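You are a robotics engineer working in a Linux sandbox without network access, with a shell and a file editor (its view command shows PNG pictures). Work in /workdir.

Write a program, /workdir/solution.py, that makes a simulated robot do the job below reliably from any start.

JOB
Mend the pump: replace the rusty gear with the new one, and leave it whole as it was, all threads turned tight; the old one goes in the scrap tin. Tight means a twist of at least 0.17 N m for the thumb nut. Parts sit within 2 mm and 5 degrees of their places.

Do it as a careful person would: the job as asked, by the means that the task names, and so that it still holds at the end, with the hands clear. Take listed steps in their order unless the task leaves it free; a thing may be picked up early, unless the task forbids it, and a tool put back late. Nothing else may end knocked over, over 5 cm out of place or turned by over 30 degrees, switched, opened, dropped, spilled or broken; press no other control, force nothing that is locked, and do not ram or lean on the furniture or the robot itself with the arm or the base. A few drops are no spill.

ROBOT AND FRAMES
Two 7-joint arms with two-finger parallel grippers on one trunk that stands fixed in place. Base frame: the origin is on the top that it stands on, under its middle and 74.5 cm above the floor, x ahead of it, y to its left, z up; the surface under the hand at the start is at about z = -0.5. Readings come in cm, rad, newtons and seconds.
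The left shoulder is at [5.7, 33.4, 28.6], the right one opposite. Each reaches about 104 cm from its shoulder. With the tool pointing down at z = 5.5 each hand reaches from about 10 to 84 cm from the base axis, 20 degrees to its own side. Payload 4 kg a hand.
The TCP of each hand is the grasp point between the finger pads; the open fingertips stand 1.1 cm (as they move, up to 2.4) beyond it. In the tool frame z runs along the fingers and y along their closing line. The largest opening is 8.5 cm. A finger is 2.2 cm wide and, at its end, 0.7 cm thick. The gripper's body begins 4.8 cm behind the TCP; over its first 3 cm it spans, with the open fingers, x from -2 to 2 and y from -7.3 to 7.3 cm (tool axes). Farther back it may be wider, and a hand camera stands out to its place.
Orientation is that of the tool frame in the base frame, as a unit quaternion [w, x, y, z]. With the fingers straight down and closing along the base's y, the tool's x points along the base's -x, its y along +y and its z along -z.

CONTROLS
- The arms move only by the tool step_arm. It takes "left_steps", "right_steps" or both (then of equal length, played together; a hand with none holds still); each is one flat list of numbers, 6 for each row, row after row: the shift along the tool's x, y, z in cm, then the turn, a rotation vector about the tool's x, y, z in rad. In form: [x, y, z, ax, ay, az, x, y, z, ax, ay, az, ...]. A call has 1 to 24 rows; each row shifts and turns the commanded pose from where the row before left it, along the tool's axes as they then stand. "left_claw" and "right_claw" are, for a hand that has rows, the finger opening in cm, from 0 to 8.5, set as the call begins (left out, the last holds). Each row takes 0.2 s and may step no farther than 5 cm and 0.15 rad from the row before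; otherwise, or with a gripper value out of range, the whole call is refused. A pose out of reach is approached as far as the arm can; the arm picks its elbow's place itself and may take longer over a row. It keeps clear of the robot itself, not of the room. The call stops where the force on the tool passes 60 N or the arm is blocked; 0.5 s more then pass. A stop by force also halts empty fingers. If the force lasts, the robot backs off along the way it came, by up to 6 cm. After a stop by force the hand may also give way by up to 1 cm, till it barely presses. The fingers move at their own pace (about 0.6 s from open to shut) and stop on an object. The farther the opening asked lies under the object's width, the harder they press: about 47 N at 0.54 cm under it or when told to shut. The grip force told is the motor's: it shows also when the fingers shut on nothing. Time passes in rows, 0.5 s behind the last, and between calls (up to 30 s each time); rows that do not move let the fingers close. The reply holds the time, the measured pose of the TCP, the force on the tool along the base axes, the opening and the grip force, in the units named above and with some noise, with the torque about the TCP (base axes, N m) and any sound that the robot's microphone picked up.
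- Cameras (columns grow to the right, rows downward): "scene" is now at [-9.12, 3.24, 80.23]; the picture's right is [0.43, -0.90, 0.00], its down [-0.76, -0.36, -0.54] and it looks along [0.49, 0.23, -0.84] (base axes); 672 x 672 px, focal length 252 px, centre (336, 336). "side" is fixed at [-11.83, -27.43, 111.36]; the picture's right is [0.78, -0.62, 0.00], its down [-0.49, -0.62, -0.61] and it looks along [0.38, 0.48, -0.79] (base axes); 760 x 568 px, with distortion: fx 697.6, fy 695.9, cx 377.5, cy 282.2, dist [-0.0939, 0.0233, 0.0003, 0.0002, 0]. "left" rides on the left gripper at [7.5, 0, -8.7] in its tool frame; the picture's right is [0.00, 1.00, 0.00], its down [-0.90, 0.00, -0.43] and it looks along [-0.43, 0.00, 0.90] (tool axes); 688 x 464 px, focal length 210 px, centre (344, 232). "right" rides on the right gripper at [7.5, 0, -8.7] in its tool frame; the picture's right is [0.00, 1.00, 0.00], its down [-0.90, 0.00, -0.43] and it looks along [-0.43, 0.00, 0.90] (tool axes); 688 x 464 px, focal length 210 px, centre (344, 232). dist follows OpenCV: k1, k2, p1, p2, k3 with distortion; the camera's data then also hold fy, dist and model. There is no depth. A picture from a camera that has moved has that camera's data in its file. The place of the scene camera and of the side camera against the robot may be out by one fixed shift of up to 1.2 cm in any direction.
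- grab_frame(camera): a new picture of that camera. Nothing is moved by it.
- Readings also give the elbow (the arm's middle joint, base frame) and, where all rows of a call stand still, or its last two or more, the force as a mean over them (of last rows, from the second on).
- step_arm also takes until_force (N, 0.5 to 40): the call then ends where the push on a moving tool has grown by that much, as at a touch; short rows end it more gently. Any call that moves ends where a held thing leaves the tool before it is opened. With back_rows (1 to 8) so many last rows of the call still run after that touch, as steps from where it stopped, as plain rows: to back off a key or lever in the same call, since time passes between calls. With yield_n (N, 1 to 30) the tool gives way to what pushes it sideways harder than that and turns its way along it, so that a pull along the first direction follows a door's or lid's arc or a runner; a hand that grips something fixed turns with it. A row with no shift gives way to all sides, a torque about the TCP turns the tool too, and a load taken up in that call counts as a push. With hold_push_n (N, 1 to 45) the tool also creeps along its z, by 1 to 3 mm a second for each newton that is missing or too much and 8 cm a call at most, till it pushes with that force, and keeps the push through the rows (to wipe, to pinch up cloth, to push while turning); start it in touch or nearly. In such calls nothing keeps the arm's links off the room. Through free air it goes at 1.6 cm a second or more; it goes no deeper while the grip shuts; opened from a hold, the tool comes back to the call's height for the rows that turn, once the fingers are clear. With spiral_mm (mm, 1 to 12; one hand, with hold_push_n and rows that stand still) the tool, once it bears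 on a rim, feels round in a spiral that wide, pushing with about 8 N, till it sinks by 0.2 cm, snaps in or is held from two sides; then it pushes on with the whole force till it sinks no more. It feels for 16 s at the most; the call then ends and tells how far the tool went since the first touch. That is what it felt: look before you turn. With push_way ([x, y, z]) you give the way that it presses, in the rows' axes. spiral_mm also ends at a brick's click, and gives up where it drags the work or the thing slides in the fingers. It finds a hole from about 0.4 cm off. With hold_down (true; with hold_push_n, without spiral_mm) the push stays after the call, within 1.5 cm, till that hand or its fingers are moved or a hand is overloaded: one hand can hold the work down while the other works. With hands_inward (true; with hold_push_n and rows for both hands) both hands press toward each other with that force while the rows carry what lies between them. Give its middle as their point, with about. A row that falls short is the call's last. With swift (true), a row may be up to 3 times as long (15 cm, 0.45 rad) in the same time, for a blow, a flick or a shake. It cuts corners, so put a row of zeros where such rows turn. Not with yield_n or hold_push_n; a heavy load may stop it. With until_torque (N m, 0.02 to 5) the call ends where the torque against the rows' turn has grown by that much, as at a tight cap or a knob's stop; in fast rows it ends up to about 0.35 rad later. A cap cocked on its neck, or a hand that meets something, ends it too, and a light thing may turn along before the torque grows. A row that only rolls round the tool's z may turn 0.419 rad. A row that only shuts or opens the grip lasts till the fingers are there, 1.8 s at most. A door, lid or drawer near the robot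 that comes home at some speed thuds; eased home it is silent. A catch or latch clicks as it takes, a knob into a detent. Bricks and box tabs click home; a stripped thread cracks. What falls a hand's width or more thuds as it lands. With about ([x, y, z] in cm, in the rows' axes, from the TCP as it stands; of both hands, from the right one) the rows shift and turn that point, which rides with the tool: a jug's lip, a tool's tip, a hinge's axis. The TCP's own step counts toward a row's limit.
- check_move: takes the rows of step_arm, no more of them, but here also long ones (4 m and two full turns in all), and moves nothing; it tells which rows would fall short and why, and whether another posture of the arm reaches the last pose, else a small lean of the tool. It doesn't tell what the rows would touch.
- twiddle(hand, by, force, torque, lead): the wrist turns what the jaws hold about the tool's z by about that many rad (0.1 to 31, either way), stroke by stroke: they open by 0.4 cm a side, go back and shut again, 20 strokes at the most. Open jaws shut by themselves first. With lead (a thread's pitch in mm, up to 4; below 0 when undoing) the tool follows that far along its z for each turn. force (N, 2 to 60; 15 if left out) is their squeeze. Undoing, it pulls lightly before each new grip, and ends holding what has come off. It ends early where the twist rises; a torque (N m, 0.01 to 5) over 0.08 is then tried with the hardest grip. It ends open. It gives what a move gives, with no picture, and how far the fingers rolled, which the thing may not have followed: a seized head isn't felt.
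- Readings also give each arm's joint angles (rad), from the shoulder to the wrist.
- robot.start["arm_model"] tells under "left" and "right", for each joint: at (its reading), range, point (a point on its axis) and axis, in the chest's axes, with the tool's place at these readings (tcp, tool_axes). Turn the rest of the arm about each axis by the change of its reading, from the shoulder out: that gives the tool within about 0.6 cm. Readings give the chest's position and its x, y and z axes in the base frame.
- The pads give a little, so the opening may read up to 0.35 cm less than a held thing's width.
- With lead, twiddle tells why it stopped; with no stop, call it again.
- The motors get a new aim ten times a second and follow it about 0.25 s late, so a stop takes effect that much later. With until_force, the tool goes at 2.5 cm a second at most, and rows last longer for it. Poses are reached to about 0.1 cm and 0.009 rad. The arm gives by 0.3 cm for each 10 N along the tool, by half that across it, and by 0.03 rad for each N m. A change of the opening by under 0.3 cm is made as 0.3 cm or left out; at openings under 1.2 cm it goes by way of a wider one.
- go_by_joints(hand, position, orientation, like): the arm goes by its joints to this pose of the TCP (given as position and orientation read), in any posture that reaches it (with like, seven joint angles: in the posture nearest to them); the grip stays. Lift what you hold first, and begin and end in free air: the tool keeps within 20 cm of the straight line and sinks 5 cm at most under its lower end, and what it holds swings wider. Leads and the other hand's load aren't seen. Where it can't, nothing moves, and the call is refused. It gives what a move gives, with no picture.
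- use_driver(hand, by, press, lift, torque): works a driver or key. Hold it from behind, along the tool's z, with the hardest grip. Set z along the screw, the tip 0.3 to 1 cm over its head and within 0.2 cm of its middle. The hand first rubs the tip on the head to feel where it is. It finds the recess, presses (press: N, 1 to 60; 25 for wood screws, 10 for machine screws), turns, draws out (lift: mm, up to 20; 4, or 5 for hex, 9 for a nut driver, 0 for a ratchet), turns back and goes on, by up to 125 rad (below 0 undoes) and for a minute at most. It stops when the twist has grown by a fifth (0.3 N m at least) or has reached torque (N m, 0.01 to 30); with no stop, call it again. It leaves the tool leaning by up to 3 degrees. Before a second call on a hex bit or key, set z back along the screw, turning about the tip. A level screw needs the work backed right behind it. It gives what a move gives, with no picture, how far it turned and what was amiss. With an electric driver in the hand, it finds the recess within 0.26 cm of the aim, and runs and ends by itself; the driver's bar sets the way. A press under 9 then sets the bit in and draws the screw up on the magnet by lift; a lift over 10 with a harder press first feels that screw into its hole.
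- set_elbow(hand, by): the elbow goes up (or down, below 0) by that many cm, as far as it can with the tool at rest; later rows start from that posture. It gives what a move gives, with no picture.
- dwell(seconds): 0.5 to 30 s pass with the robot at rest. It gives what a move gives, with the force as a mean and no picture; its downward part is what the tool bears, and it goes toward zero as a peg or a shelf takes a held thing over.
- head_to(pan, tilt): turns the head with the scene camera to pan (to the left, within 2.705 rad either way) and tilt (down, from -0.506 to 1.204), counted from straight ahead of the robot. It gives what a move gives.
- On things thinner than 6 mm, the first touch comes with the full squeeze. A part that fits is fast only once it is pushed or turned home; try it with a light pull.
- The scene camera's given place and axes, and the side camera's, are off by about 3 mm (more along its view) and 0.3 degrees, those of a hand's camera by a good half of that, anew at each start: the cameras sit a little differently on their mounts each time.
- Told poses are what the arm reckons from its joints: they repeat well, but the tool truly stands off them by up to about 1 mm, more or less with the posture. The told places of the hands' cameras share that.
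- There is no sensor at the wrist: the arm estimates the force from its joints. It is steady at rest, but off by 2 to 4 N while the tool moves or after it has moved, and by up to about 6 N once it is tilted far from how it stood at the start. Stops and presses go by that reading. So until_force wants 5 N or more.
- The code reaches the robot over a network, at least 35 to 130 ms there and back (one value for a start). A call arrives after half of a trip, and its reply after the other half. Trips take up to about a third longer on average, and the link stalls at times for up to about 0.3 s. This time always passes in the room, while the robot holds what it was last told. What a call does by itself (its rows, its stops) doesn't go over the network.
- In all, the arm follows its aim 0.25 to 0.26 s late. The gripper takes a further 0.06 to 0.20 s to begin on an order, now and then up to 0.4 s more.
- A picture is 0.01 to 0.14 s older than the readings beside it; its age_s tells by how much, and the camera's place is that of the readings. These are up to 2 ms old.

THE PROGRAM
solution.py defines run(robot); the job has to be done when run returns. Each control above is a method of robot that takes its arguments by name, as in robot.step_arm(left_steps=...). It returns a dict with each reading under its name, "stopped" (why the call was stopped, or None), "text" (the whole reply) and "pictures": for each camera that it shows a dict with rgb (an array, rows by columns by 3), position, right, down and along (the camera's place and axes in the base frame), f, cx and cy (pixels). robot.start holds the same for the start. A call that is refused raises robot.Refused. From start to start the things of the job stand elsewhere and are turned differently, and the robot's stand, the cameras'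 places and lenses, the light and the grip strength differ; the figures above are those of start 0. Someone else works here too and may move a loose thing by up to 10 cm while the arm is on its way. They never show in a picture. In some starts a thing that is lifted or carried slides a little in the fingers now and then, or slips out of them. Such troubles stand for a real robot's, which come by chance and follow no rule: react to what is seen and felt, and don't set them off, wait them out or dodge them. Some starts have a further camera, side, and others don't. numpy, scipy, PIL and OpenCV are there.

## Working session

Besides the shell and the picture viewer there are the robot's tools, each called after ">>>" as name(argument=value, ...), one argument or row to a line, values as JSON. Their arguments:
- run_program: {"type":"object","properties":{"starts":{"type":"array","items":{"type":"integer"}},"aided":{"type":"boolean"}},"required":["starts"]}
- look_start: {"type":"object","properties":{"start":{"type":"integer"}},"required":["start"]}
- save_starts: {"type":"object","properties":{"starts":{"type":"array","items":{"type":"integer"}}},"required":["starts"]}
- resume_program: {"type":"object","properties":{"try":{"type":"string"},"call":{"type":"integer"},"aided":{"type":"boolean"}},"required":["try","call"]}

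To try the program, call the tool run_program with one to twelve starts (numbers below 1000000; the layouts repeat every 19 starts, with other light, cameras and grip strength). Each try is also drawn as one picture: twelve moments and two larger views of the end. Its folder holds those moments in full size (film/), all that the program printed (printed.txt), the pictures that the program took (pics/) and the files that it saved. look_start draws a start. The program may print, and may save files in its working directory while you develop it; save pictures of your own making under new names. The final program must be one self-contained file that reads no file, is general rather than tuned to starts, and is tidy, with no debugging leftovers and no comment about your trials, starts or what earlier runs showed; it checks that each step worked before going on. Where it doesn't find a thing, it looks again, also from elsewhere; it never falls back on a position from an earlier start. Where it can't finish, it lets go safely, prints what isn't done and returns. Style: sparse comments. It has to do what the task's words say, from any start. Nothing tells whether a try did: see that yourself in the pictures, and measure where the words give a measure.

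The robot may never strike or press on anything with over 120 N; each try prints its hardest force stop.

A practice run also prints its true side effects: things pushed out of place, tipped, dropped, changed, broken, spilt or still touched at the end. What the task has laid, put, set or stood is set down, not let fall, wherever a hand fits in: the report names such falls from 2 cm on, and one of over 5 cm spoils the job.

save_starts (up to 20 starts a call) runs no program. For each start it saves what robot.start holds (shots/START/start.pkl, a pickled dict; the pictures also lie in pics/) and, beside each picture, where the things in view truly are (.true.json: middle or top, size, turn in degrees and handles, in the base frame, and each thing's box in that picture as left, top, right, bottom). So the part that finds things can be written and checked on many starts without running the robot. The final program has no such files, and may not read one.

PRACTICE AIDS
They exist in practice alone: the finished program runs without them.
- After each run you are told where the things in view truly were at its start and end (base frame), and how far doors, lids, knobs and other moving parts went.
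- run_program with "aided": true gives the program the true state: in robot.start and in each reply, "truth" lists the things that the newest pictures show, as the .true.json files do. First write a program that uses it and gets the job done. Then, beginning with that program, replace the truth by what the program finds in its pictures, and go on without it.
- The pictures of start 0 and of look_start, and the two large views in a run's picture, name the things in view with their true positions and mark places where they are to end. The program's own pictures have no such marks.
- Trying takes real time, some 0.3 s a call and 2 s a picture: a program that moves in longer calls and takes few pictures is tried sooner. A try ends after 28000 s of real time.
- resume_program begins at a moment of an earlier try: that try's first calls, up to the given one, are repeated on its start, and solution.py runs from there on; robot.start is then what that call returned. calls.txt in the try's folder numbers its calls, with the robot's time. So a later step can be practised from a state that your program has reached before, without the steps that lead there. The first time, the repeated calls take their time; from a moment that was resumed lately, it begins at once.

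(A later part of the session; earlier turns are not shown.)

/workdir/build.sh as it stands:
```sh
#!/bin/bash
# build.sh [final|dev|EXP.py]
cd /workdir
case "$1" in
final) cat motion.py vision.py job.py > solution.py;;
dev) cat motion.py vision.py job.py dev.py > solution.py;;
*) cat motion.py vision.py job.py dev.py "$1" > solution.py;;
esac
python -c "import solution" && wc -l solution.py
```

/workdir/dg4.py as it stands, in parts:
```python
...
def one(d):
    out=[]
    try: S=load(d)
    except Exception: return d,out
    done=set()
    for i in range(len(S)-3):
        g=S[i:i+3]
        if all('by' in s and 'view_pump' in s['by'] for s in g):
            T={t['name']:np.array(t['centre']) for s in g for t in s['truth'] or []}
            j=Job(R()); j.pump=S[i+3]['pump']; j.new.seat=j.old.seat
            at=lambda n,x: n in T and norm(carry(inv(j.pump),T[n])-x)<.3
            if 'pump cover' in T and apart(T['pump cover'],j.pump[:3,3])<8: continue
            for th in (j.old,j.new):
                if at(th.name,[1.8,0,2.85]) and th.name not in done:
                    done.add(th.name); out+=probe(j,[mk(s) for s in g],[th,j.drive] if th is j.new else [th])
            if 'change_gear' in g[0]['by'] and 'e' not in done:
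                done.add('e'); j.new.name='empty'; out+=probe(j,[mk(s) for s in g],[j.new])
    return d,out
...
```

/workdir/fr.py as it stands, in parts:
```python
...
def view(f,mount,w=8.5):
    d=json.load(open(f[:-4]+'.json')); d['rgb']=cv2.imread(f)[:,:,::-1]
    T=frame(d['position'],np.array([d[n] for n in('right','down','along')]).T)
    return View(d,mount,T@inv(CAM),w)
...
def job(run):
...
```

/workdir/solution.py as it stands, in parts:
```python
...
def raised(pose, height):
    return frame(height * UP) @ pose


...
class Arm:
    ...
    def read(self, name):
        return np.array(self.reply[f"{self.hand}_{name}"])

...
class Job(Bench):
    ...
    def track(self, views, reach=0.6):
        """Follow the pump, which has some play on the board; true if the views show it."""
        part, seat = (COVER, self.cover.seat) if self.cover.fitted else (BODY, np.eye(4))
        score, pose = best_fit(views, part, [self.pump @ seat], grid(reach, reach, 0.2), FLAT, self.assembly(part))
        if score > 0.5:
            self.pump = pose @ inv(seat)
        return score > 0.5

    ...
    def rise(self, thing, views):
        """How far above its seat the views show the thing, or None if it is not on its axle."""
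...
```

```bash
cd /workdir && sed -i "s/for t in s\['truth'\] or \[\]}/for t in s['truth'] or [] if 'centre' in t}/" dg4.py && timeout 570 python dg4.py 2>&1 | tail -14
```

```text
rusty gear -0.12 49 low [(0.43, '019_start12', 0.1), (0.43, '019_start29', 0.18), (0.44, '019_start10', 0.0)] high 0.58 none 0 hmax 0.21
rusty gear 0 49 low [(0.42, '018_start8', 0.03), (0.42, '019_start12', 0.0), (0.43, '019_start29', 0.06)] high 0.58 none 0 hmax 0.1
rusty gear 0.12 49 low [(0.42, '018_start8', 0.0), (0.42, '019_start12', 0.0), (0.42, '019_start29', 0.0)] high 0.58 none 0 hmax 0.0
new gear -0.12 28 low [(0.59, '018_start2', 0.23), (0.59, '018_start29', 0.27), (0.6, '019_start10', 0.36)] high 0.72 none 0 hmax 0.36
new gear 0 28 low [(0.59, '018_start2', 0.11), (0.59, '018_start29', 0.15), (0.6, '019_start10', 0.24)] high 0.72 none 0 hmax 0.24
new gear 0.12 28 low [(0.59, '018_start2', 0.0), (0.59, '018_start29', 0.03), (0.6, '019_start10', 0.12)] high 0.72 none 0 hmax 0.12
drive gear -0.12 28 low [(0.4, '018_start17', 0.13), (0.4, '018_start8', 0.21), (0.4, '019_start10', 0.12)] high 0.6 none 0 hmax 0.21
drive gear 0 28 low [(0.4, '018_start17', 0.01), (0.4, '018_start29', 0.0), (0.4, '018_start8', 0.09)] high 0.6 none 0 hmax 0.09
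drive gear 0.12 28 low [(0.4, '018_start17', 0.0), (0.4, '018_start29', 0.0), (0.4, '018_start8', 0.0)] high 0.6 none 0 hmax 0.0
empty -0.12 28 low [(-0.19, '019_start10', None), (-0.18, '018_start5', None), (-0.17, '019_start5', None)] high -0.03 none 28 hmax 0
empty 0 28 low [(-0.15, '019_start10', None), (-0.15, '019_start29', None), (-0.14, '019_start6', None)] high -0.02 none 28 hmax 0
empty 0.12 28 low [(-0.15, '019_start10', None), (-0.13, '019_start29', None), (-0.13, '019_start5', None)] high -0.02 none 28 hmax 0
```

```bash
cd /workdir && cat > t5.py <<'E'
import sys; sys.argv=['x']
exec(open('fr.py').read())
j,F=job('025_start223')
for t in j.things: t.fitted=t is j.drive
j.new.seat=j.old.seat; j.new.fitted=True
V=[view(f,j.mount) for f in F[-3:]]; j.track(V); p0=j.pump
for dz in (-.15,0,.1,.15):
    j.pump=raised(p0,dz); print(dz,j.rise(j.drive,V),j.rise(j.new,V))
E
python t5.py; ./build.sh final; awk 'length>120' solution.py
```

```text
-0.15 0.06893864518109805 0.15305975839397568
0 0 0.003059758430701498
0.1 0 0
0.15 0 0
1360 solution.py
```

>>> run_program(
  starts=[224,225,226,227,228,229,230,231,232,233,234,235],
)

```text
start 224: the program ran to its end; ended at 2155 s after 1350 calls; force stops 0; side effects: none; picture: runs/026_start224/film.png
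truly, at the start (base frame, cm): drive gear middle [23.6, -9.0, 4.7], turned -84.0 degrees; new gear middle [33.6, -12.6, 3.4], turned 11.0 degrees; pump cover middle [23.8, -10.8, 5.4], turned -84.0 degrees; thumb nut middle [20.8, -6.6, 6.3], turned -84.0 degrees; thumb nut middle [25.9, -6.0, 6.5], turned -136.0 degrees; thumb nut middle [21.7, -15.5, 6.5], turned 114.0 degrees; thumb nut middle [26.9, -15.0, 6.3], turned -84.0 degrees; rusty gear middle [24.0, -12.6, 3.9], turned -69.0 degrees; pump scrap top [22.8, 12.8, 1.5], turned -84.0 degrees; leaflet middle [49.9, -8.0, 12.9], turned -83.0 degrees; scrap tin middle [22.8, 12.8, 2.6], turned -84.0 degrees; pump body middle [23.8, -10.8, 3.8], turned -84.0 degrees; pump board middle [24.3, -10.7, 0.9], turned -84.0 degrees
truly, at the end (base frame, cm): drive gear middle [23.6, -8.9, 4.7], turned -84.0 degrees; new gear middle [24.0, -12.5, 3.9], turned -130.0 degrees; pump cover middle [23.8, -10.8, 5.4], turned -85.0 degrees; thumb nut middle [20.8, -6.5, 6.3], turned 147.0 degrees; thumb nut middle [26.0, -6.0, 6.3], turned 56.0 degrees; thumb nut middle [21.6, -15.5, 6.3], turned 90.0 degrees; thumb nut middle [26.8, -15.0, 6.3], turned -88.0 degrees; rusty gear middle [22.7, 12.8, 3.8], turned 81.0 degrees; pump scrap top [22.8, 12.8, 1.5], turned -84.0 degrees; pump body middle [23.8, -10.7, 3.8], turned -85.0 degrees; pump board middle [24.3, -10.7, 0.9], turned -84.0 degrees; leaflet middle [49.9, -8.0, 12.9], turned -83.0 degrees; scrap tin middle [22.8, 12.8, 2.6], turned -84.0 degrees
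Once more with the thumb nut: the fingers missed the thumb nut.
The pump is mended.

start 225: the program ran to its end; ended at 2089 s after 1278 calls; force stops 0; side effects: none; picture: runs/026_start225/film.png
truly, at the start (base frame, cm): drive gear middle [22.9, -10.7, 4.2], turned -83.0 degrees; new gear middle [36.0, -19.8, 3.0], turned 103.0 degrees; pump cover middle [23.2, -12.5, 5.0], turned -83.0 degrees; thumb nut middle [20.0, -8.4, 5.9], turned 74.0 degrees; thumb nut middle [25.1, -7.7, 5.8], turned -83.0 degrees; thumb nut middle [21.2, -17.3, 6.0], turned -66.0 degrees; thumb nut middle [26.3, -16.6, 5.8], turned -83.0 degrees; rusty gear middle [23.4, -14.3, 3.5], turned -68.0 degrees; pump scrap top [21.6, 11.0, 1.0], turned -83.0 degrees; leaflet middle [49.8, -10.1, 12.4], turned -82.0 degrees; scrap tin middle [21.6, 11.0, 2.1], turned -83.0 degrees; pump body middle [23.2, -12.5, 3.4], turned -83.0 degrees
truly, at the end (base frame, cm): drive gear middle [22.9, -10.7, 4.2], turned -83.0 degrees; new gear middle [23.4, -14.3, 3.5], turned -38.0 degrees; pump cover middle [23.2, -12.6, 5.0], turned -83.0 degrees; thumb nut middle [20.0, -8.4, 5.8], turned 64.0 degrees; thumb nut middle [25.2, -7.8, 5.8], turned 158.0 degrees; thumb nut middle [21.1, -17.3, 5.8], turned -76.0 degrees; thumb nut middle [26.3, -16.7, 5.8], turned 151.0 degrees; rusty gear middle [21.7, 11.2, 3.4], turned 58.0 degrees; pump scrap top [21.6, 11.0, 1.0], turned -83.0 degrees; pump body middle [23.1, -12.6, 3.4], turned -83.0 degrees; pump board middle [23.7, -12.5, 0.5], turned -83.0 degrees; leaflet middle [49.8, -10.1, 12.4], turned -82.0 degrees; scrap tin middle [21.6, 11.0, 2.1], turned -83.0 degrees
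The pump is mended.

start 226: the program ran to its end; ended at 2247 s after 1421 calls; force stops 0; side effects: none; picture: runs/026_start226/film.png
truly, at the start (base frame, cm): drive gear middle [32.5, 7.8, 4.3], turned -130.0 degrees; new gear middle [19.9, -7.3, 3.0], turned 70.0 degrees; pump cover middle [31.4, 6.4, 5.0], turned -130.0 degrees; thumb nut middle [32.2, 11.6, 5.9], turned -130.0 degrees; thumb nut middle [36.2, 8.3, 6.0], turned -174.0 degrees; thumb nut middle [26.5, 4.6, 5.9], turned -130.0 degrees; thumb nut middle [30.5, 1.3, 6.0], turned -89.0 degrees; rusty gear middle [30.2, 5.1, 3.5], turned -115.0 degrees; pump scrap top [47.5, 23.6, 1.1], turned -130.0 degrees; scrap tin middle [47.5, 23.6, 2.2], turned -130.0 degrees; leaflet middle [51.4, -10.1, 12.5], turned -130.0 degrees; pump body middle [31.4, 6.4, 3.4], turned -130.0 degrees; pump board middle [31.8, 6.1, 0.5], turned -130.0 degrees
truly, at the end (base frame, cm): drive gear middle [32.5, 7.8, 4.3], turned -130.0 degrees; new gear middle [30.2, 5.1, 3.5], turned -25.0 degrees; pump cover middle [31.4, 6.5, 5.0], turned -131.0 degrees; thumb nut middle [32.3, 11.6, 5.9], turned 99.0 degrees; thumb nut middle [36.3, 8.2, 5.9], turned 179.0 degrees; thumb nut middle [26.5, 4.7, 5.9], turned -16.0 degrees; thumb nut middle [30.4, 1.3, 5.9], turned -101.0 degrees; rusty gear middle [47.5, 23.9, 3.4], turned 13.0 degrees; pump scrap top [47.5, 23.6, 1.1], turned -130.0 degrees; pump body middle [31.4, 6.5, 3.4], turned -130.0 degrees; pump board middle [31.8, 6.1, 0.5], turned -130.0 degrees; scrap tin middle [47.5, 23.6, 2.2], turned -130.0 degrees; leaflet middle [51.4, -10.1, 12.5], turned -130.0 degrees
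Once more with the new gear: the new gear needs a fresh grip.
Once more with the cover: the cover slipped out.
Once more with the cover: the cover needs a fresh grip.
The pump is mended.

start 227: the program ran to its end; ended at 2296 s after 1420 calls; force stops 0; side effects: none; picture: runs/026_start227/film.png
truly, at the start (base frame, cm): drive gear middle [30.3, 21.7, 4.4], turned -81.0 degrees; new gear middle [39.5, 25.0, 3.1], turned 108.0 degrees; pump cover middle [30.6, 19.9, 5.1], turned -81.0 degrees; thumb nut middle [27.3, 24.0, 6.0], turned -81.0 degrees; thumb nut middle [32.5, 24.8, 6.2], turned 136.0 degrees; thumb nut middle [28.8, 15.1, 6.2], turned 150.0 degrees; thumb nut middle [33.9, 15.9, 6.2], turned 54.0 degrees; rusty gear middle [30.9, 18.2, 3.6], turned -66.0 degrees; pump scrap top [28.4, 43.4, 1.2], turned -81.0 degrees; pump body middle [30.6, 19.9, 3.5], turned -81.0 degrees; pump board middle [31.1, 20.0, 0.6], turned -81.0 degrees; leaflet middle [56.3, 24.1, 12.6], turned -81.0 degrees; scrap tin middle [28.4, 43.4, 2.3], turned -81.0 degrees
truly, at the end (base frame, cm): drive gear middle [30.4, 21.7, 4.4], turned -82.0 degrees; new gear middle [30.9, 18.1, 3.6], turned -97.0 degrees; pump cover middle [30.6, 20.0, 5.1], turned -82.0 degrees; thumb nut middle [27.4, 24.0, 6.0], turned 153.0 degrees; thumb nut middle [32.5, 24.8, 6.0], turned 125.0 degrees; thumb nut middle [28.7, 15.1, 6.0], turned -27.0 degrees; thumb nut middle [33.8, 15.9, 6.0], turned 160.0 degrees; rusty gear middle [28.5, 43.0, 3.4], turned 74.0 degrees; pump scrap top [28.4, 43.4, 1.2], turned -81.0 degrees; pump body middle [30.6, 19.9, 3.5], turned -82.0 degrees; pump board middle [31.1, 20.0, 0.6], turned -81.0 degrees; scrap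 tin middle [28.4, 43.4, 2.3], turned -81.0 degrees; leaflet middle [56.3, 24.1, 12.6], turned -81.0 degrees
Once more with the cover: the cover slipped out.
Once more with the thumb nut: the thumb nut needs a fresh grip.
Once more with the thumb nut: the thumb nut slipped out.
The pump is mended.

start 228: the program ran to its end; ended at 2111 s after 1272 calls; force stops 0; side effects: none; picture: runs/026_start228/film.png
truly, at the start (base frame, cm): drive gear middle [29.2, 22.4, 4.6], turned -93.0 degrees; new gear middle [28.6, 2.7, 3.4], turned 55.0 degrees; pump cover middle [29.1, 20.6, 5.4], turned -93.0 degrees; thumb nut middle [26.7, 25.2, 6.2], turned -93.0 degrees; thumb nut middle [31.9, 25.0, 6.4], turned -10.0 degrees; thumb nut middle [26.3, 16.2, 6.2], turned -93.0 degrees; thumb nut middle [31.5, 16.0, 6.4], turned 98.0 degrees; rusty gear middle [29.0, 18.8, 3.9], turned -78.0 degrees; pump scrap top [31.7, 44.0, 1.4], turned -93.0 degrees; scrap tin middle [31.7, 44.0, 2.5], turned -93.0 degrees; leaflet middle [55.1, 19.4, 12.8], turned -93.0 degrees; pump body middle [29.1, 20.6, 3.8], turned -93.0 degrees; pump board middle [29.6, 20.6, 0.9], turned -93.0 degrees
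truly, at the end (base frame, cm): drive gear middle [29.1, 22.3, 4.6], turned -93.0 degrees; new gear middle [29.0, 18.7, 3.9], turned -168.0 degrees; pump cover middle [29.0, 20.5, 5.4], turned -93.0 degrees; thumb nut middle [26.7, 25.2, 6.2], turned 130.0 degrees; thumb nut middle [31.9, 24.9, 6.2], turned 100.0 degrees; thumb nut middle [26.2, 16.2, 6.2], turned -114.0 degrees; thumb nut middle [31.4, 15.9, 6.2], turned -158.0 degrees; rusty gear middle [31.5, 43.7, 3.7], turned 79.0 degrees; pump scrap top [31.7, 44.0, 1.4], turned -93.0 degrees; pump body middle [29.1, 20.6, 3.8], turned -93.0 degrees; pump board middle [29.6, 20.5, 0.9], turned -93.0 degrees; scrap tin middle [31.7, 44.0, 2.5], turned -93.0 degrees; leaflet middle [55.1, 19.4, 12.8], turned -93.0 degrees
The pump is mended.

start 229: the program ran to its end; ended at 2463 s after 1514 calls; force stops 0; side effects: none; picture: runs/026_start229/film.png
truly, at the start (base frame, cm): drive gear middle [33.0, 17.8, 4.8], turned -90.0 degrees; new gear middle [43.4, 2.3, 3.6], turned -55.0 degrees; pump cover middle [33.0, 16.0, 5.6], turned -90.0 degrees; thumb nut middle [30.4, 20.6, 6.4], turned -90.0 degrees; thumb nut middle [35.6, 20.5, 6.4], turned -90.0 degrees; thumb nut middle [30.4, 11.6, 6.4], turned 5.0 degrees; thumb nut middle [35.6, 11.5, 6.4], turned -90.0 degrees; rusty gear middle [33.0, 14.2, 4.1], turned -75.0 degrees; pump scrap top [34.6, 39.5, 1.6], turned -90.0 degrees; scrap tin middle [34.6, 39.5, 2.7], turned -90.0 degrees; pump body middle [33.0, 16.0, 4.0], turned -90.0 degrees; pump board middle [33.5, 16.0, 1.1], turned -90.0 degrees; leaflet middle [59.3, 15.4, 13.0], turned -90.0 degrees
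truly, at the end (base frame, cm): drive gear middle [33.1, 17.8, 4.8], turned -89.0 degrees; new gear middle [33.0, 14.2, 4.1], turned -109.0 degrees; pump cover middle [33.0, 16.0, 5.5], turned -91.0 degrees; thumb nut middle [30.5, 20.6, 6.4], turned 139.0 degrees; thumb nut middle [35.7, 20.5, 6.4], turned 140.0 degrees; thumb nut middle [30.3, 11.6, 6.4], turned 87.0 degrees; thumb nut middle [35.5, 11.5, 6.4], turned 159.0 degrees; rusty gear middle [34.8, 38.9, 3.9], turned 75.0 degrees; pump scrap top [34.6, 39.5, 1.6], turned -90.0 degrees; pump body middle [33.0, 16.0, 4.0], turned -91.0 degrees; pump board middle [33.5, 16.0, 1.1], turned -90.0 degrees; scrap tin middle [34.6, 39.5, 2.7], turned -90.0 degrees; leaflet middle [59.3, 15.4, 13.0], turned -90.0 degrees
Once more with the thumb nut: the thumb nut slipped out.
Once more with the new gear: the new gear slipped out.
Once more with the cover: the cover needs a fresh grip.
Once more with the thumb nut: the thumb nut is no longer where it was.
Once more with the thumb nut: the thumb nut needs a fresh grip.
The pump is mended.

start 230: the program ran to its end; ended at 2455 s after 1581 calls; force stops 0; side effects: none; picture: runs/026_start230/film.png
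truly, at the start (base frame, cm): drive gear middle [28.0, 25.0, 4.8], turned -78.0 degrees; new gear middle [35.3, 14.5, 3.5], turned -41.0 degrees; pump cover middle [28.4, 23.2, 5.5], turned -78.0 degrees; thumb nut middle [24.9, 27.1, 6.4], turned -78.0 degrees; thumb nut middle [30.0, 28.2, 6.4], turned -78.0 degrees; thumb nut middle [26.8, 18.3, 6.5], turned -16.0 degrees; thumb nut middle [31.9, 19.4, 6.5], turned -93.0 degrees; rusty gear middle [28.8, 21.5, 4.0], turned -63.0 degrees; pump scrap top [25.0, 46.5, 1.6], turned -78.0 degrees; scrap tin middle [25.0, 46.5, 2.7], turned -78.0 degrees; pump body middle [28.4, 23.2, 3.9], turned -78.0 degrees; leaflet middle [54.0, 28.2, 13.0], turned -78.0 degrees; pump board middle [28.9, 23.3, 1.0], turned -78.0 degrees
truly, at the end (base frame, cm): drive gear middle [28.1, 25.0, 4.8], turned -78.0 degrees; new gear middle [28.8, 21.5, 4.0], turned -33.0 degrees; pump cover middle [28.5, 23.3, 5.5], turned -78.0 degrees; thumb nut middle [25.0, 27.2, 6.4], turned 163.0 degrees; thumb nut middle [30.1, 28.2, 6.4], turned 162.0 degrees; thumb nut middle [26.8, 18.3, 6.4], turned 45.0 degrees; thumb nut middle [31.9, 19.4, 6.4], turned 113.0 degrees; rusty gear middle [25.1, 46.5, 3.8], turned 92.0 degrees; pump scrap top [25.0, 46.5, 1.6], turned -78.0 degrees; pump body middle [28.4, 23.3, 3.9], turned -78.0 degrees; pump board middle [28.9, 23.3, 1.0], turned -78.0 degrees; scrap tin middle [25.0, 46.5, 2.7], turned -78.0 degrees; leaflet middle [54.0, 28.2, 13.0], turned -78.0 degrees
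Once more with the thumb nut: the thumb nut slipped out.
Once more with the thumb nut: the thumb nut slipped out.
Once more with the thumb nut: the thumb nut needs a fresh grip.
Once more with the thumb nut: the thumb nut needs a fresh grip.
Once more with the thumb nut: the thumb nut needs a fresh grip.
Once more with the thumb nut: the thumb nut slipped out.
The pump is mended.

start 231: the program ran to its end; ended at 2218 s after 1412 calls; force stops 0; side effects: none; picture: runs/026_start231/film.png
truly, at the start (base frame, cm): drive gear middle [32.4, 22.5, 4.9], turned -82.0 degrees; new gear middle [45.3, 16.4, 3.7], turned 145.0 degrees; pump cover middle [32.7, 20.7, 5.7], turned -82.0 degrees; thumb nut middle [29.4, 24.8, 6.5], turned -82.0 degrees; thumb nut middle [34.6, 25.6, 6.6], turned 94.0 degrees; thumb nut middle [30.7, 15.9, 6.6], turned 79.0 degrees; thumb nut middle [35.9, 16.7, 6.7], turned 143.0 degrees; rusty gear middle [32.9, 19.0, 4.2], turned -67.0 degrees; pump scrap top [30.8, 44.2, 1.7], turned -82.0 degrees; scrap tin middle [30.8, 44.2, 2.8], turned -82.0 degrees; leaflet middle [58.4, 25.8, 13.1], turned -81.0 degrees; pump body middle [32.7, 20.7, 4.1], turned -82.0 degrees; pump board middle [33.2, 20.8, 1.2], turned -82.0 degrees
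truly, at the end (base frame, cm): drive gear middle [32.4, 22.6, 4.9], turned -82.0 degrees; new gear middle [32.8, 19.0, 4.2], turned -37.0 degrees; pump cover middle [32.6, 20.9, 5.7], turned -83.0 degrees; thumb nut middle [29.5, 24.9, 6.5], turned 135.0 degrees; thumb nut middle [34.6, 25.6, 6.5], turned -39.0 degrees; thumb nut middle [30.7, 16.0, 6.5], turned -56.0 degrees; thumb nut middle [35.8, 16.7, 6.5], turned 131.0 degrees; rusty gear middle [30.8, 44.1, 4.0], turned 88.0 degrees; pump scrap top [30.8, 44.3, 1.7], turned -82.0 degrees; pump body middle [32.6, 20.8, 4.1], turned -82.0 degrees; pump board middle [33.2, 20.9, 1.2], turned -82.0 degrees; scrap tin middle [30.8, 44.3, 2.8], turned -82.0 degrees; leaflet middle [58.4, 25.8, 13.1], turned -81.0 degrees
Once more with the cover: the cover needs a fresh grip.
Once more with the cover: the cover needs a fresh grip.
The pump is mended.

start 232: the program ran to its end; ended at 2131 s after 1316 calls; force stops 0; side effects: none; picture: runs/026_start232/film.png
truly, at the start (base frame, cm): drive gear middle [39.2, -14.5, 4.8], turned -36.0 degrees; new gear middle [55.7, -30.1, 3.5], turned -88.0 degrees; pump cover middle [40.6, -15.6, 5.5], turned -36.0 degrees; thumb nut middle [35.5, -15.0, 6.6], turned -48.0 degrees; thumb nut middle [38.5, -10.8, 6.5], turned -11.0 degrees; thumb nut middle [42.7, -20.3, 6.4], turned -36.0 degrees; thumb nut middle [45.8, -16.1, 6.4], turned 155.0 degrees; rusty gear middle [42.1, -16.6, 4.0], turned -21.0 degrees; pump scrap top [22.5, -0.5, 1.6], turned -36.0 degrees; leaflet middle [55.9, 5.4, 12.9], turned -36.0 degrees; pump body middle [40.6, -15.6, 3.9], turned -36.0 degrees; pump board middle [40.9, -15.1, 1.0], turned -36.0 degrees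; scrap tin middle [22.5, -0.5, 2.7], turned -36.0 degrees
truly, at the end (base frame, cm): drive gear middle [39.2, -14.5, 4.8], turned -37.0 degrees; new gear middle [42.1, -16.7, 4.0], turned -21.0 degrees; pump cover middle [40.7, -15.6, 5.5], turned -36.0 degrees; thumb nut middle [35.5, -15.0, 6.4], turned 67.0 degrees; thumb nut middle [38.6, -10.8, 6.4], turned -29.0 degrees; thumb nut middle [42.7, -20.4, 6.4], turned 73.0 degrees; thumb nut middle [45.8, -16.2, 6.4], turned -103.0 degrees; rusty gear middle [22.0, -0.3, 3.8], turned -120.0 degrees; pump scrap top [22.6, -0.5, 1.6], turned -36.0 degrees; pump body middle [40.7, -15.6, 3.9], turned -37.0 degrees; pump board middle [40.9, -15.1, 1.0], turned -36.0 degrees; leaflet middle [55.9, 5.4, 12.9], turned -36.0 degrees; scrap tin middle [22.6, -0.5, 2.7], turned -36.0 degrees
Once more with the thumb nut: the thumb nut slipped out.
The pump is mended.

start 233: the program ran to its end; ended at 2254 s after 1393 calls; force stops 0; side effects: none; picture: runs/026_start233/film.png
truly, at the start (base frame, cm): drive gear middle [23.9, -8.5, 4.3], turned -82.0 degrees; new gear middle [23.8, -23.3, 3.0], turned -171.0 degrees; pump cover middle [24.1, -10.3, 5.0], turned -82.0 degrees; thumb nut middle [20.9, -6.2, 6.1], turned -98.0 degrees; thumb nut middle [26.1, -5.4, 6.0], turned -94.0 degrees; thumb nut middle [22.2, -15.1, 5.9], turned -82.0 degrees; thumb nut middle [27.3, -14.4, 5.9], turned -82.0 degrees; rusty gear middle [24.4, -12.0, 3.5], turned -67.0 degrees; pump scrap top [22.4, 13.2, 1.1], turned -82.0 degrees; leaflet middle [50.0, -6.0, 12.4], turned -83.0 degrees; scrap tin middle [22.4, 13.2, 2.2], turned -82.0 degrees; pump body middle [24.1, -10.3, 3.4], turned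 -82.0 degrees; pump board middle [24.6, -10.2, 0.5], turned -82.0 degrees
truly, at the end (base frame, cm): drive gear middle [23.9, -8.5, 4.3], turned -82.0 degrees; new gear middle [24.4, -12.0, 3.5], turned 112.0 degrees; pump cover middle [24.1, -10.3, 5.0], turned -83.0 degrees; thumb nut middle [21.0, -6.1, 5.9], turned 0.0 degrees; thumb nut middle [26.1, -5.5, 5.9], turned 149.0 degrees; thumb nut middle [22.1, -15.0, 5.9], turned 115.0 degrees; thumb nut middle [27.3, -14.4, 5.9], turned 150.0 degrees; rusty gear middle [22.5, 13.4, 3.4], turned 125.0 degrees; pump scrap top [22.4, 13.2, 1.1], turned -82.0 degrees; pump body middle [24.1, -10.2, 3.4], turned -83.0 degrees; pump board middle [24.6, -10.2, 0.5], turned -82.0 degrees; leaflet middle [50.0, -6.0, 12.4], turned -83.0 degrees; scrap tin middle [22.4, 13.2, 2.2], turned -82.0 degrees
Once more with the thumb nut: the thumb nut needs a fresh grip.
The pump is mended.

start 234: the program ran to its end; ended at 2092 s after 1338 calls; force stops 0; side effects: none; picture: runs/026_start234/film.png
truly, at the start (base frame, cm): drive gear middle [34.2, 11.7, 4.7], turned -120.0 degrees; new gear middle [24.6, -5.8, 3.4], turned -111.0 degrees; pump cover middle [33.3, 10.2, 5.4], turned -120.0 degrees; thumb nut middle [33.4, 15.4, 6.3], turned 42.0 degrees; thumb nut middle [37.9, 12.7, 6.4], turned 75.0 degrees; thumb nut middle [28.8, 7.6, 6.4], turned 172.0 degrees; thumb nut middle [33.3, 5.0, 6.2], turned -120.0 degrees; rusty gear middle [32.4, 8.6, 3.9], turned -105.0 degrees; pump scrap top [46.5, 29.7, 1.5], turned -120.0 degrees; scrap tin middle [46.5, 29.7, 2.6], turned -120.0 degrees; leaflet middle [55.4, -4.6, 12.8], turned -120.0 degrees; pump body middle [33.3, 10.2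, 3.8], turned -120.0 degrees; pump board middle [33.8, 9.9, 0.9], turned -120.0 degrees
truly, at the end (base frame, cm): drive gear middle [34.3, 11.8, 4.7], turned -121.0 degrees; new gear middle [32.4, 8.7, 3.9], turned 14.0 degrees; pump cover middle [33.4, 10.3, 5.4], turned -122.0 degrees; thumb nut middle [33.5, 15.4, 6.2], turned 34.0 degrees; thumb nut middle [37.9, 12.8, 6.2], turned -170.0 degrees; thumb nut middle [28.8, 7.7, 6.2], turned -31.0 degrees; thumb nut middle [33.2, 5.1, 6.2], turned 108.0 degrees; rusty gear middle [46.9, 30.6, 3.8], turned 36.0 degrees; pump scrap top [46.5, 29.7, 1.5], turned -120.0 degrees; pump body middle [33.3, 10.3, 3.8], turned -121.0 degrees; pump board middle [33.8, 10.0, 0.9], turned -120.0 degrees; scrap tin middle [46.5, 29.7, 2.6], turned -120.0 degrees; leaflet middle [55.4, -4.6, 12.8], turned -120.0 degrees
Once more with the thumb nut: the thumb nut slipped out.
The pump is mended.

start 235: the program ran to its end; ended at 2216 s after 1324 calls; force stops 0; side effects: none; picture: runs/026_start235/film.png
truly, at the start (base frame, cm): drive gear middle [48.2, -4.5, 4.1], turned -13.0 degrees; new gear middle [66.5, 2.8, 2.9], turned 89.0 degrees; pump cover middle [50.0, -4.9, 4.9], turned -13.0 degrees; thumb nut middle [45.0, -6.4, 5.7], turned -13.0 degrees; thumb nut middle [46.2, -1.3, 5.7], turned -13.0 degrees; thumb nut middle [53.8, -8.4, 5.7], turned -13.0 degrees; thumb nut middle [54.9, -3.3, 5.9], turned 167.0 degrees; rusty gear middle [51.7, -5.3, 3.4], turned 2.0 degrees; pump scrap top [27.4, 1.9, 0.9], turned -13.0 degrees; leaflet middle [55.8, 20.4, 12.3], turned -13.0 degrees; pump body middle [50.0, -4.9, 3.3], turned -13.0 degrees; scrap tin middle [27.4, 1.9,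 2.0], turned -13.0 degrees; pump board middle [50.1, -4.4, 0.4], turned -13.0 degrees
truly, at the end (base frame, cm): drive gear middle [48.3, -4.4, 4.1], turned -13.0 degrees; new gear middle [51.8, -5.2, 3.4], turned -28.0 degrees; pump cover middle [50.1, -4.8, 4.9], turned -13.0 degrees; thumb nut middle [45.1, -6.3, 5.7], turned -133.0 degrees; thumb nut middle [46.3, -1.3, 5.7], turned -136.0 degrees; thumb nut middle [53.9, -8.4, 5.7], turned 58.0 degrees; thumb nut middle [55.0, -3.3, 5.7], turned -91.0 degrees; rusty gear middle [27.3, 1.9, 3.3], turned 148.0 degrees; pump scrap top [27.4, 1.9, 0.9], turned -13.0 degrees; pump body middle [50.1, -4.8, 3.3], turned -13.0 degrees; pump board middle [50.1, -4.4, 0.4], turned -13.0 degrees; leaflet middle [55.8, 20.4, 12.3], turned -13.0 degrees; scrap tin middle [27.4, 1.9, 2.0], turned -13.0 degrees
The pump is mended.
```

```bash
cd /workdir && cmp solution.py runs/026_start235/solution.py && echo same && mkdir -p bak/026 && cp motion.py vision.py job.py solution.py bak/026/; grep -n -i -E 'open\(|pickle|truth|debug|trial|TODO|imwrite|print\(' solution.py; for d in runs/026_*; do echo $d $(grep -c 'slipped out' $d/printed.txt) slips $(grep -c 'fresh grip' $d/printed.txt) regrips $(grep -c -E 'missed|no longer|met' $d/printed.txt) other; done; grep ' stroke ' runs/019_start10/log.txt | tail -7 | cut -c1-140
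```

```text
same
1316:                print(f"Once more with the {thing.name}: {mishap}.")
1356:            print(f"Stopped: {trouble}. Not done: {', '.join(step[0] for step in steps[index:])}.")
1359:        print("The pump is mended.")
runs/026_start224 0 slips 0 regrips 1 other
runs/026_start225 0 slips 0 regrips 0 other
runs/026_start226 1 slips 2 regrips 0 other
runs/026_start227 2 slips 1 regrips 0 other
runs/026_start228 0 slips 0 regrips 0 other
runs/026_start229 2 slips 2 regrips 1 other
runs/026_start230 3 slips 3 regrips 0 other
runs/026_start231 0 slips 2 regrips 0 other
runs/026_start232 1 slips 0 regrips 0 other
runs/026_start233 0 slips 1 regrips 0 other
runs/026_start234 1 slips 0 regrips 0 other
runs/026_start235 0 slips 0 regrips 0 other
1258 t1978 stroke [thumb nut 0.30 1] -> 0.08 z 7.88 F [ 2.8 -0.7 -0.1] Tz 0.2 w 2.41 j [-0.65  0.57  1.59]
1266 t1994 stroke [thumb nut 0.22 1] -> 0.08 z 7.86 F [ 2.  -1.5 -1. ] Tz 0.26 w 2.37 j [-0.65  0.57  1.59]
1272 t2008 stroke [thumb nut 0.13 1] -> 0.08 z 7.90 F [ 0.9 -0.5 -2.2] Tz 0.19 w 2.37 j [-0.64  0.55  1.62]
1279 t2023 stroke [thumb nut 0.05 1] -> 0.08 z 8.01 F [-1.3  1.5  0.2] Tz 0.47 w 2.41 j [-0.64  0.56  1.6 ]
1288 t2040 stroke [thumb nut -0.04 1] -> 0.08 z 7.99 F [-0.2 -1.3 -0.7] Tz 0.41 w 2.41 j [-0.64  0.56  1.6 ]
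1296 t2056 stroke [thumb nut -0.12 1] -> 0.08 z 7.97 F [0.5 0.3 1.6] Tz 0.25 w 2.41 j [-0.64  0.56  1.6 ]
1302 t2065 stroke [thumb nut 0 1] -> 0.00 z 7.95 F [ 1.4 -1.3 -0.9] Tz -0.14 w 2.37 j [ 0.48 -0.39 -1.62]
```

View /workdir/runs/026_start230/film.png

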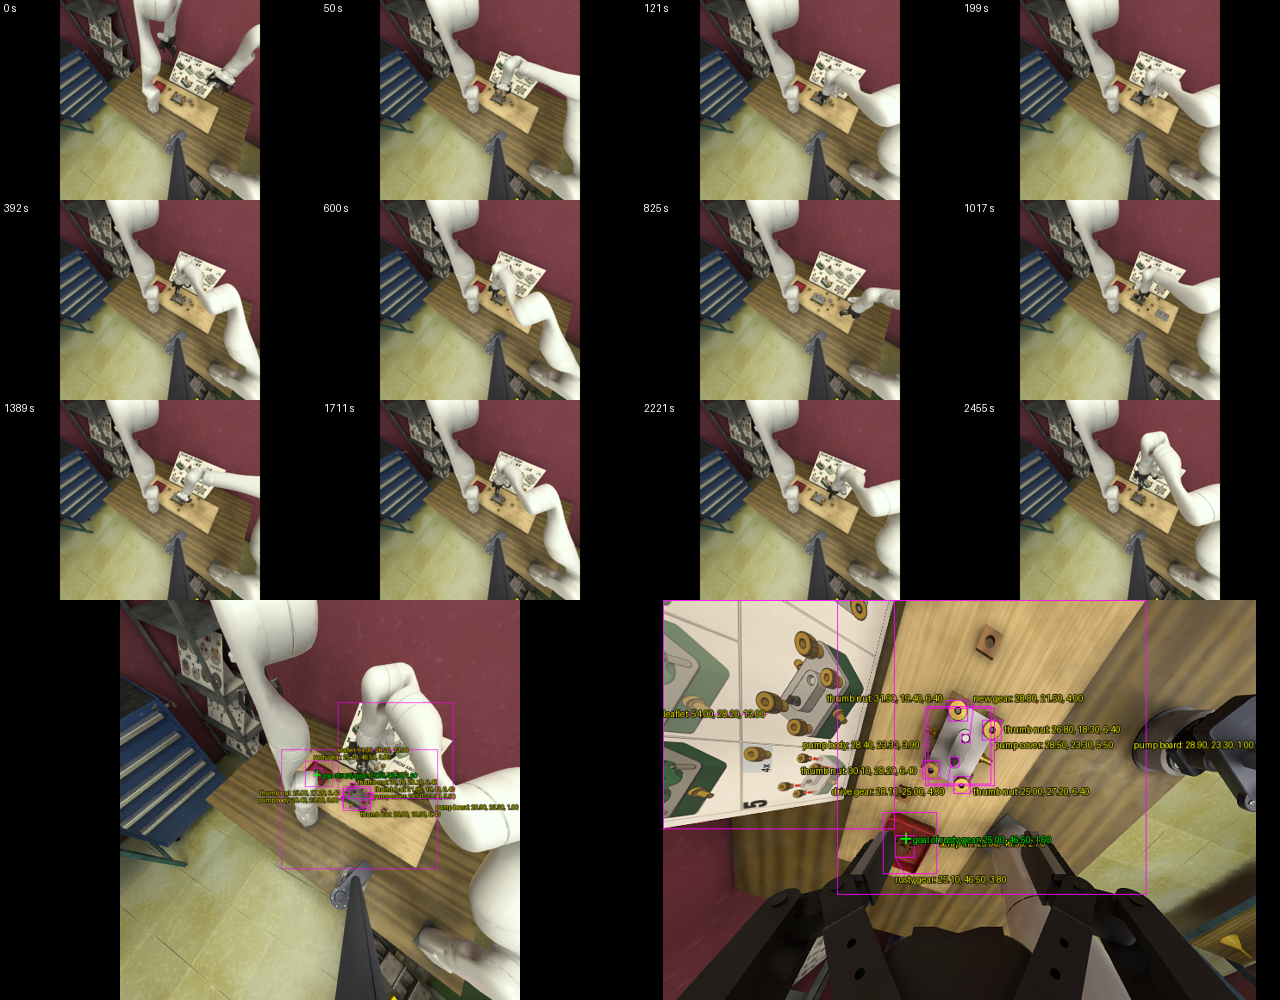

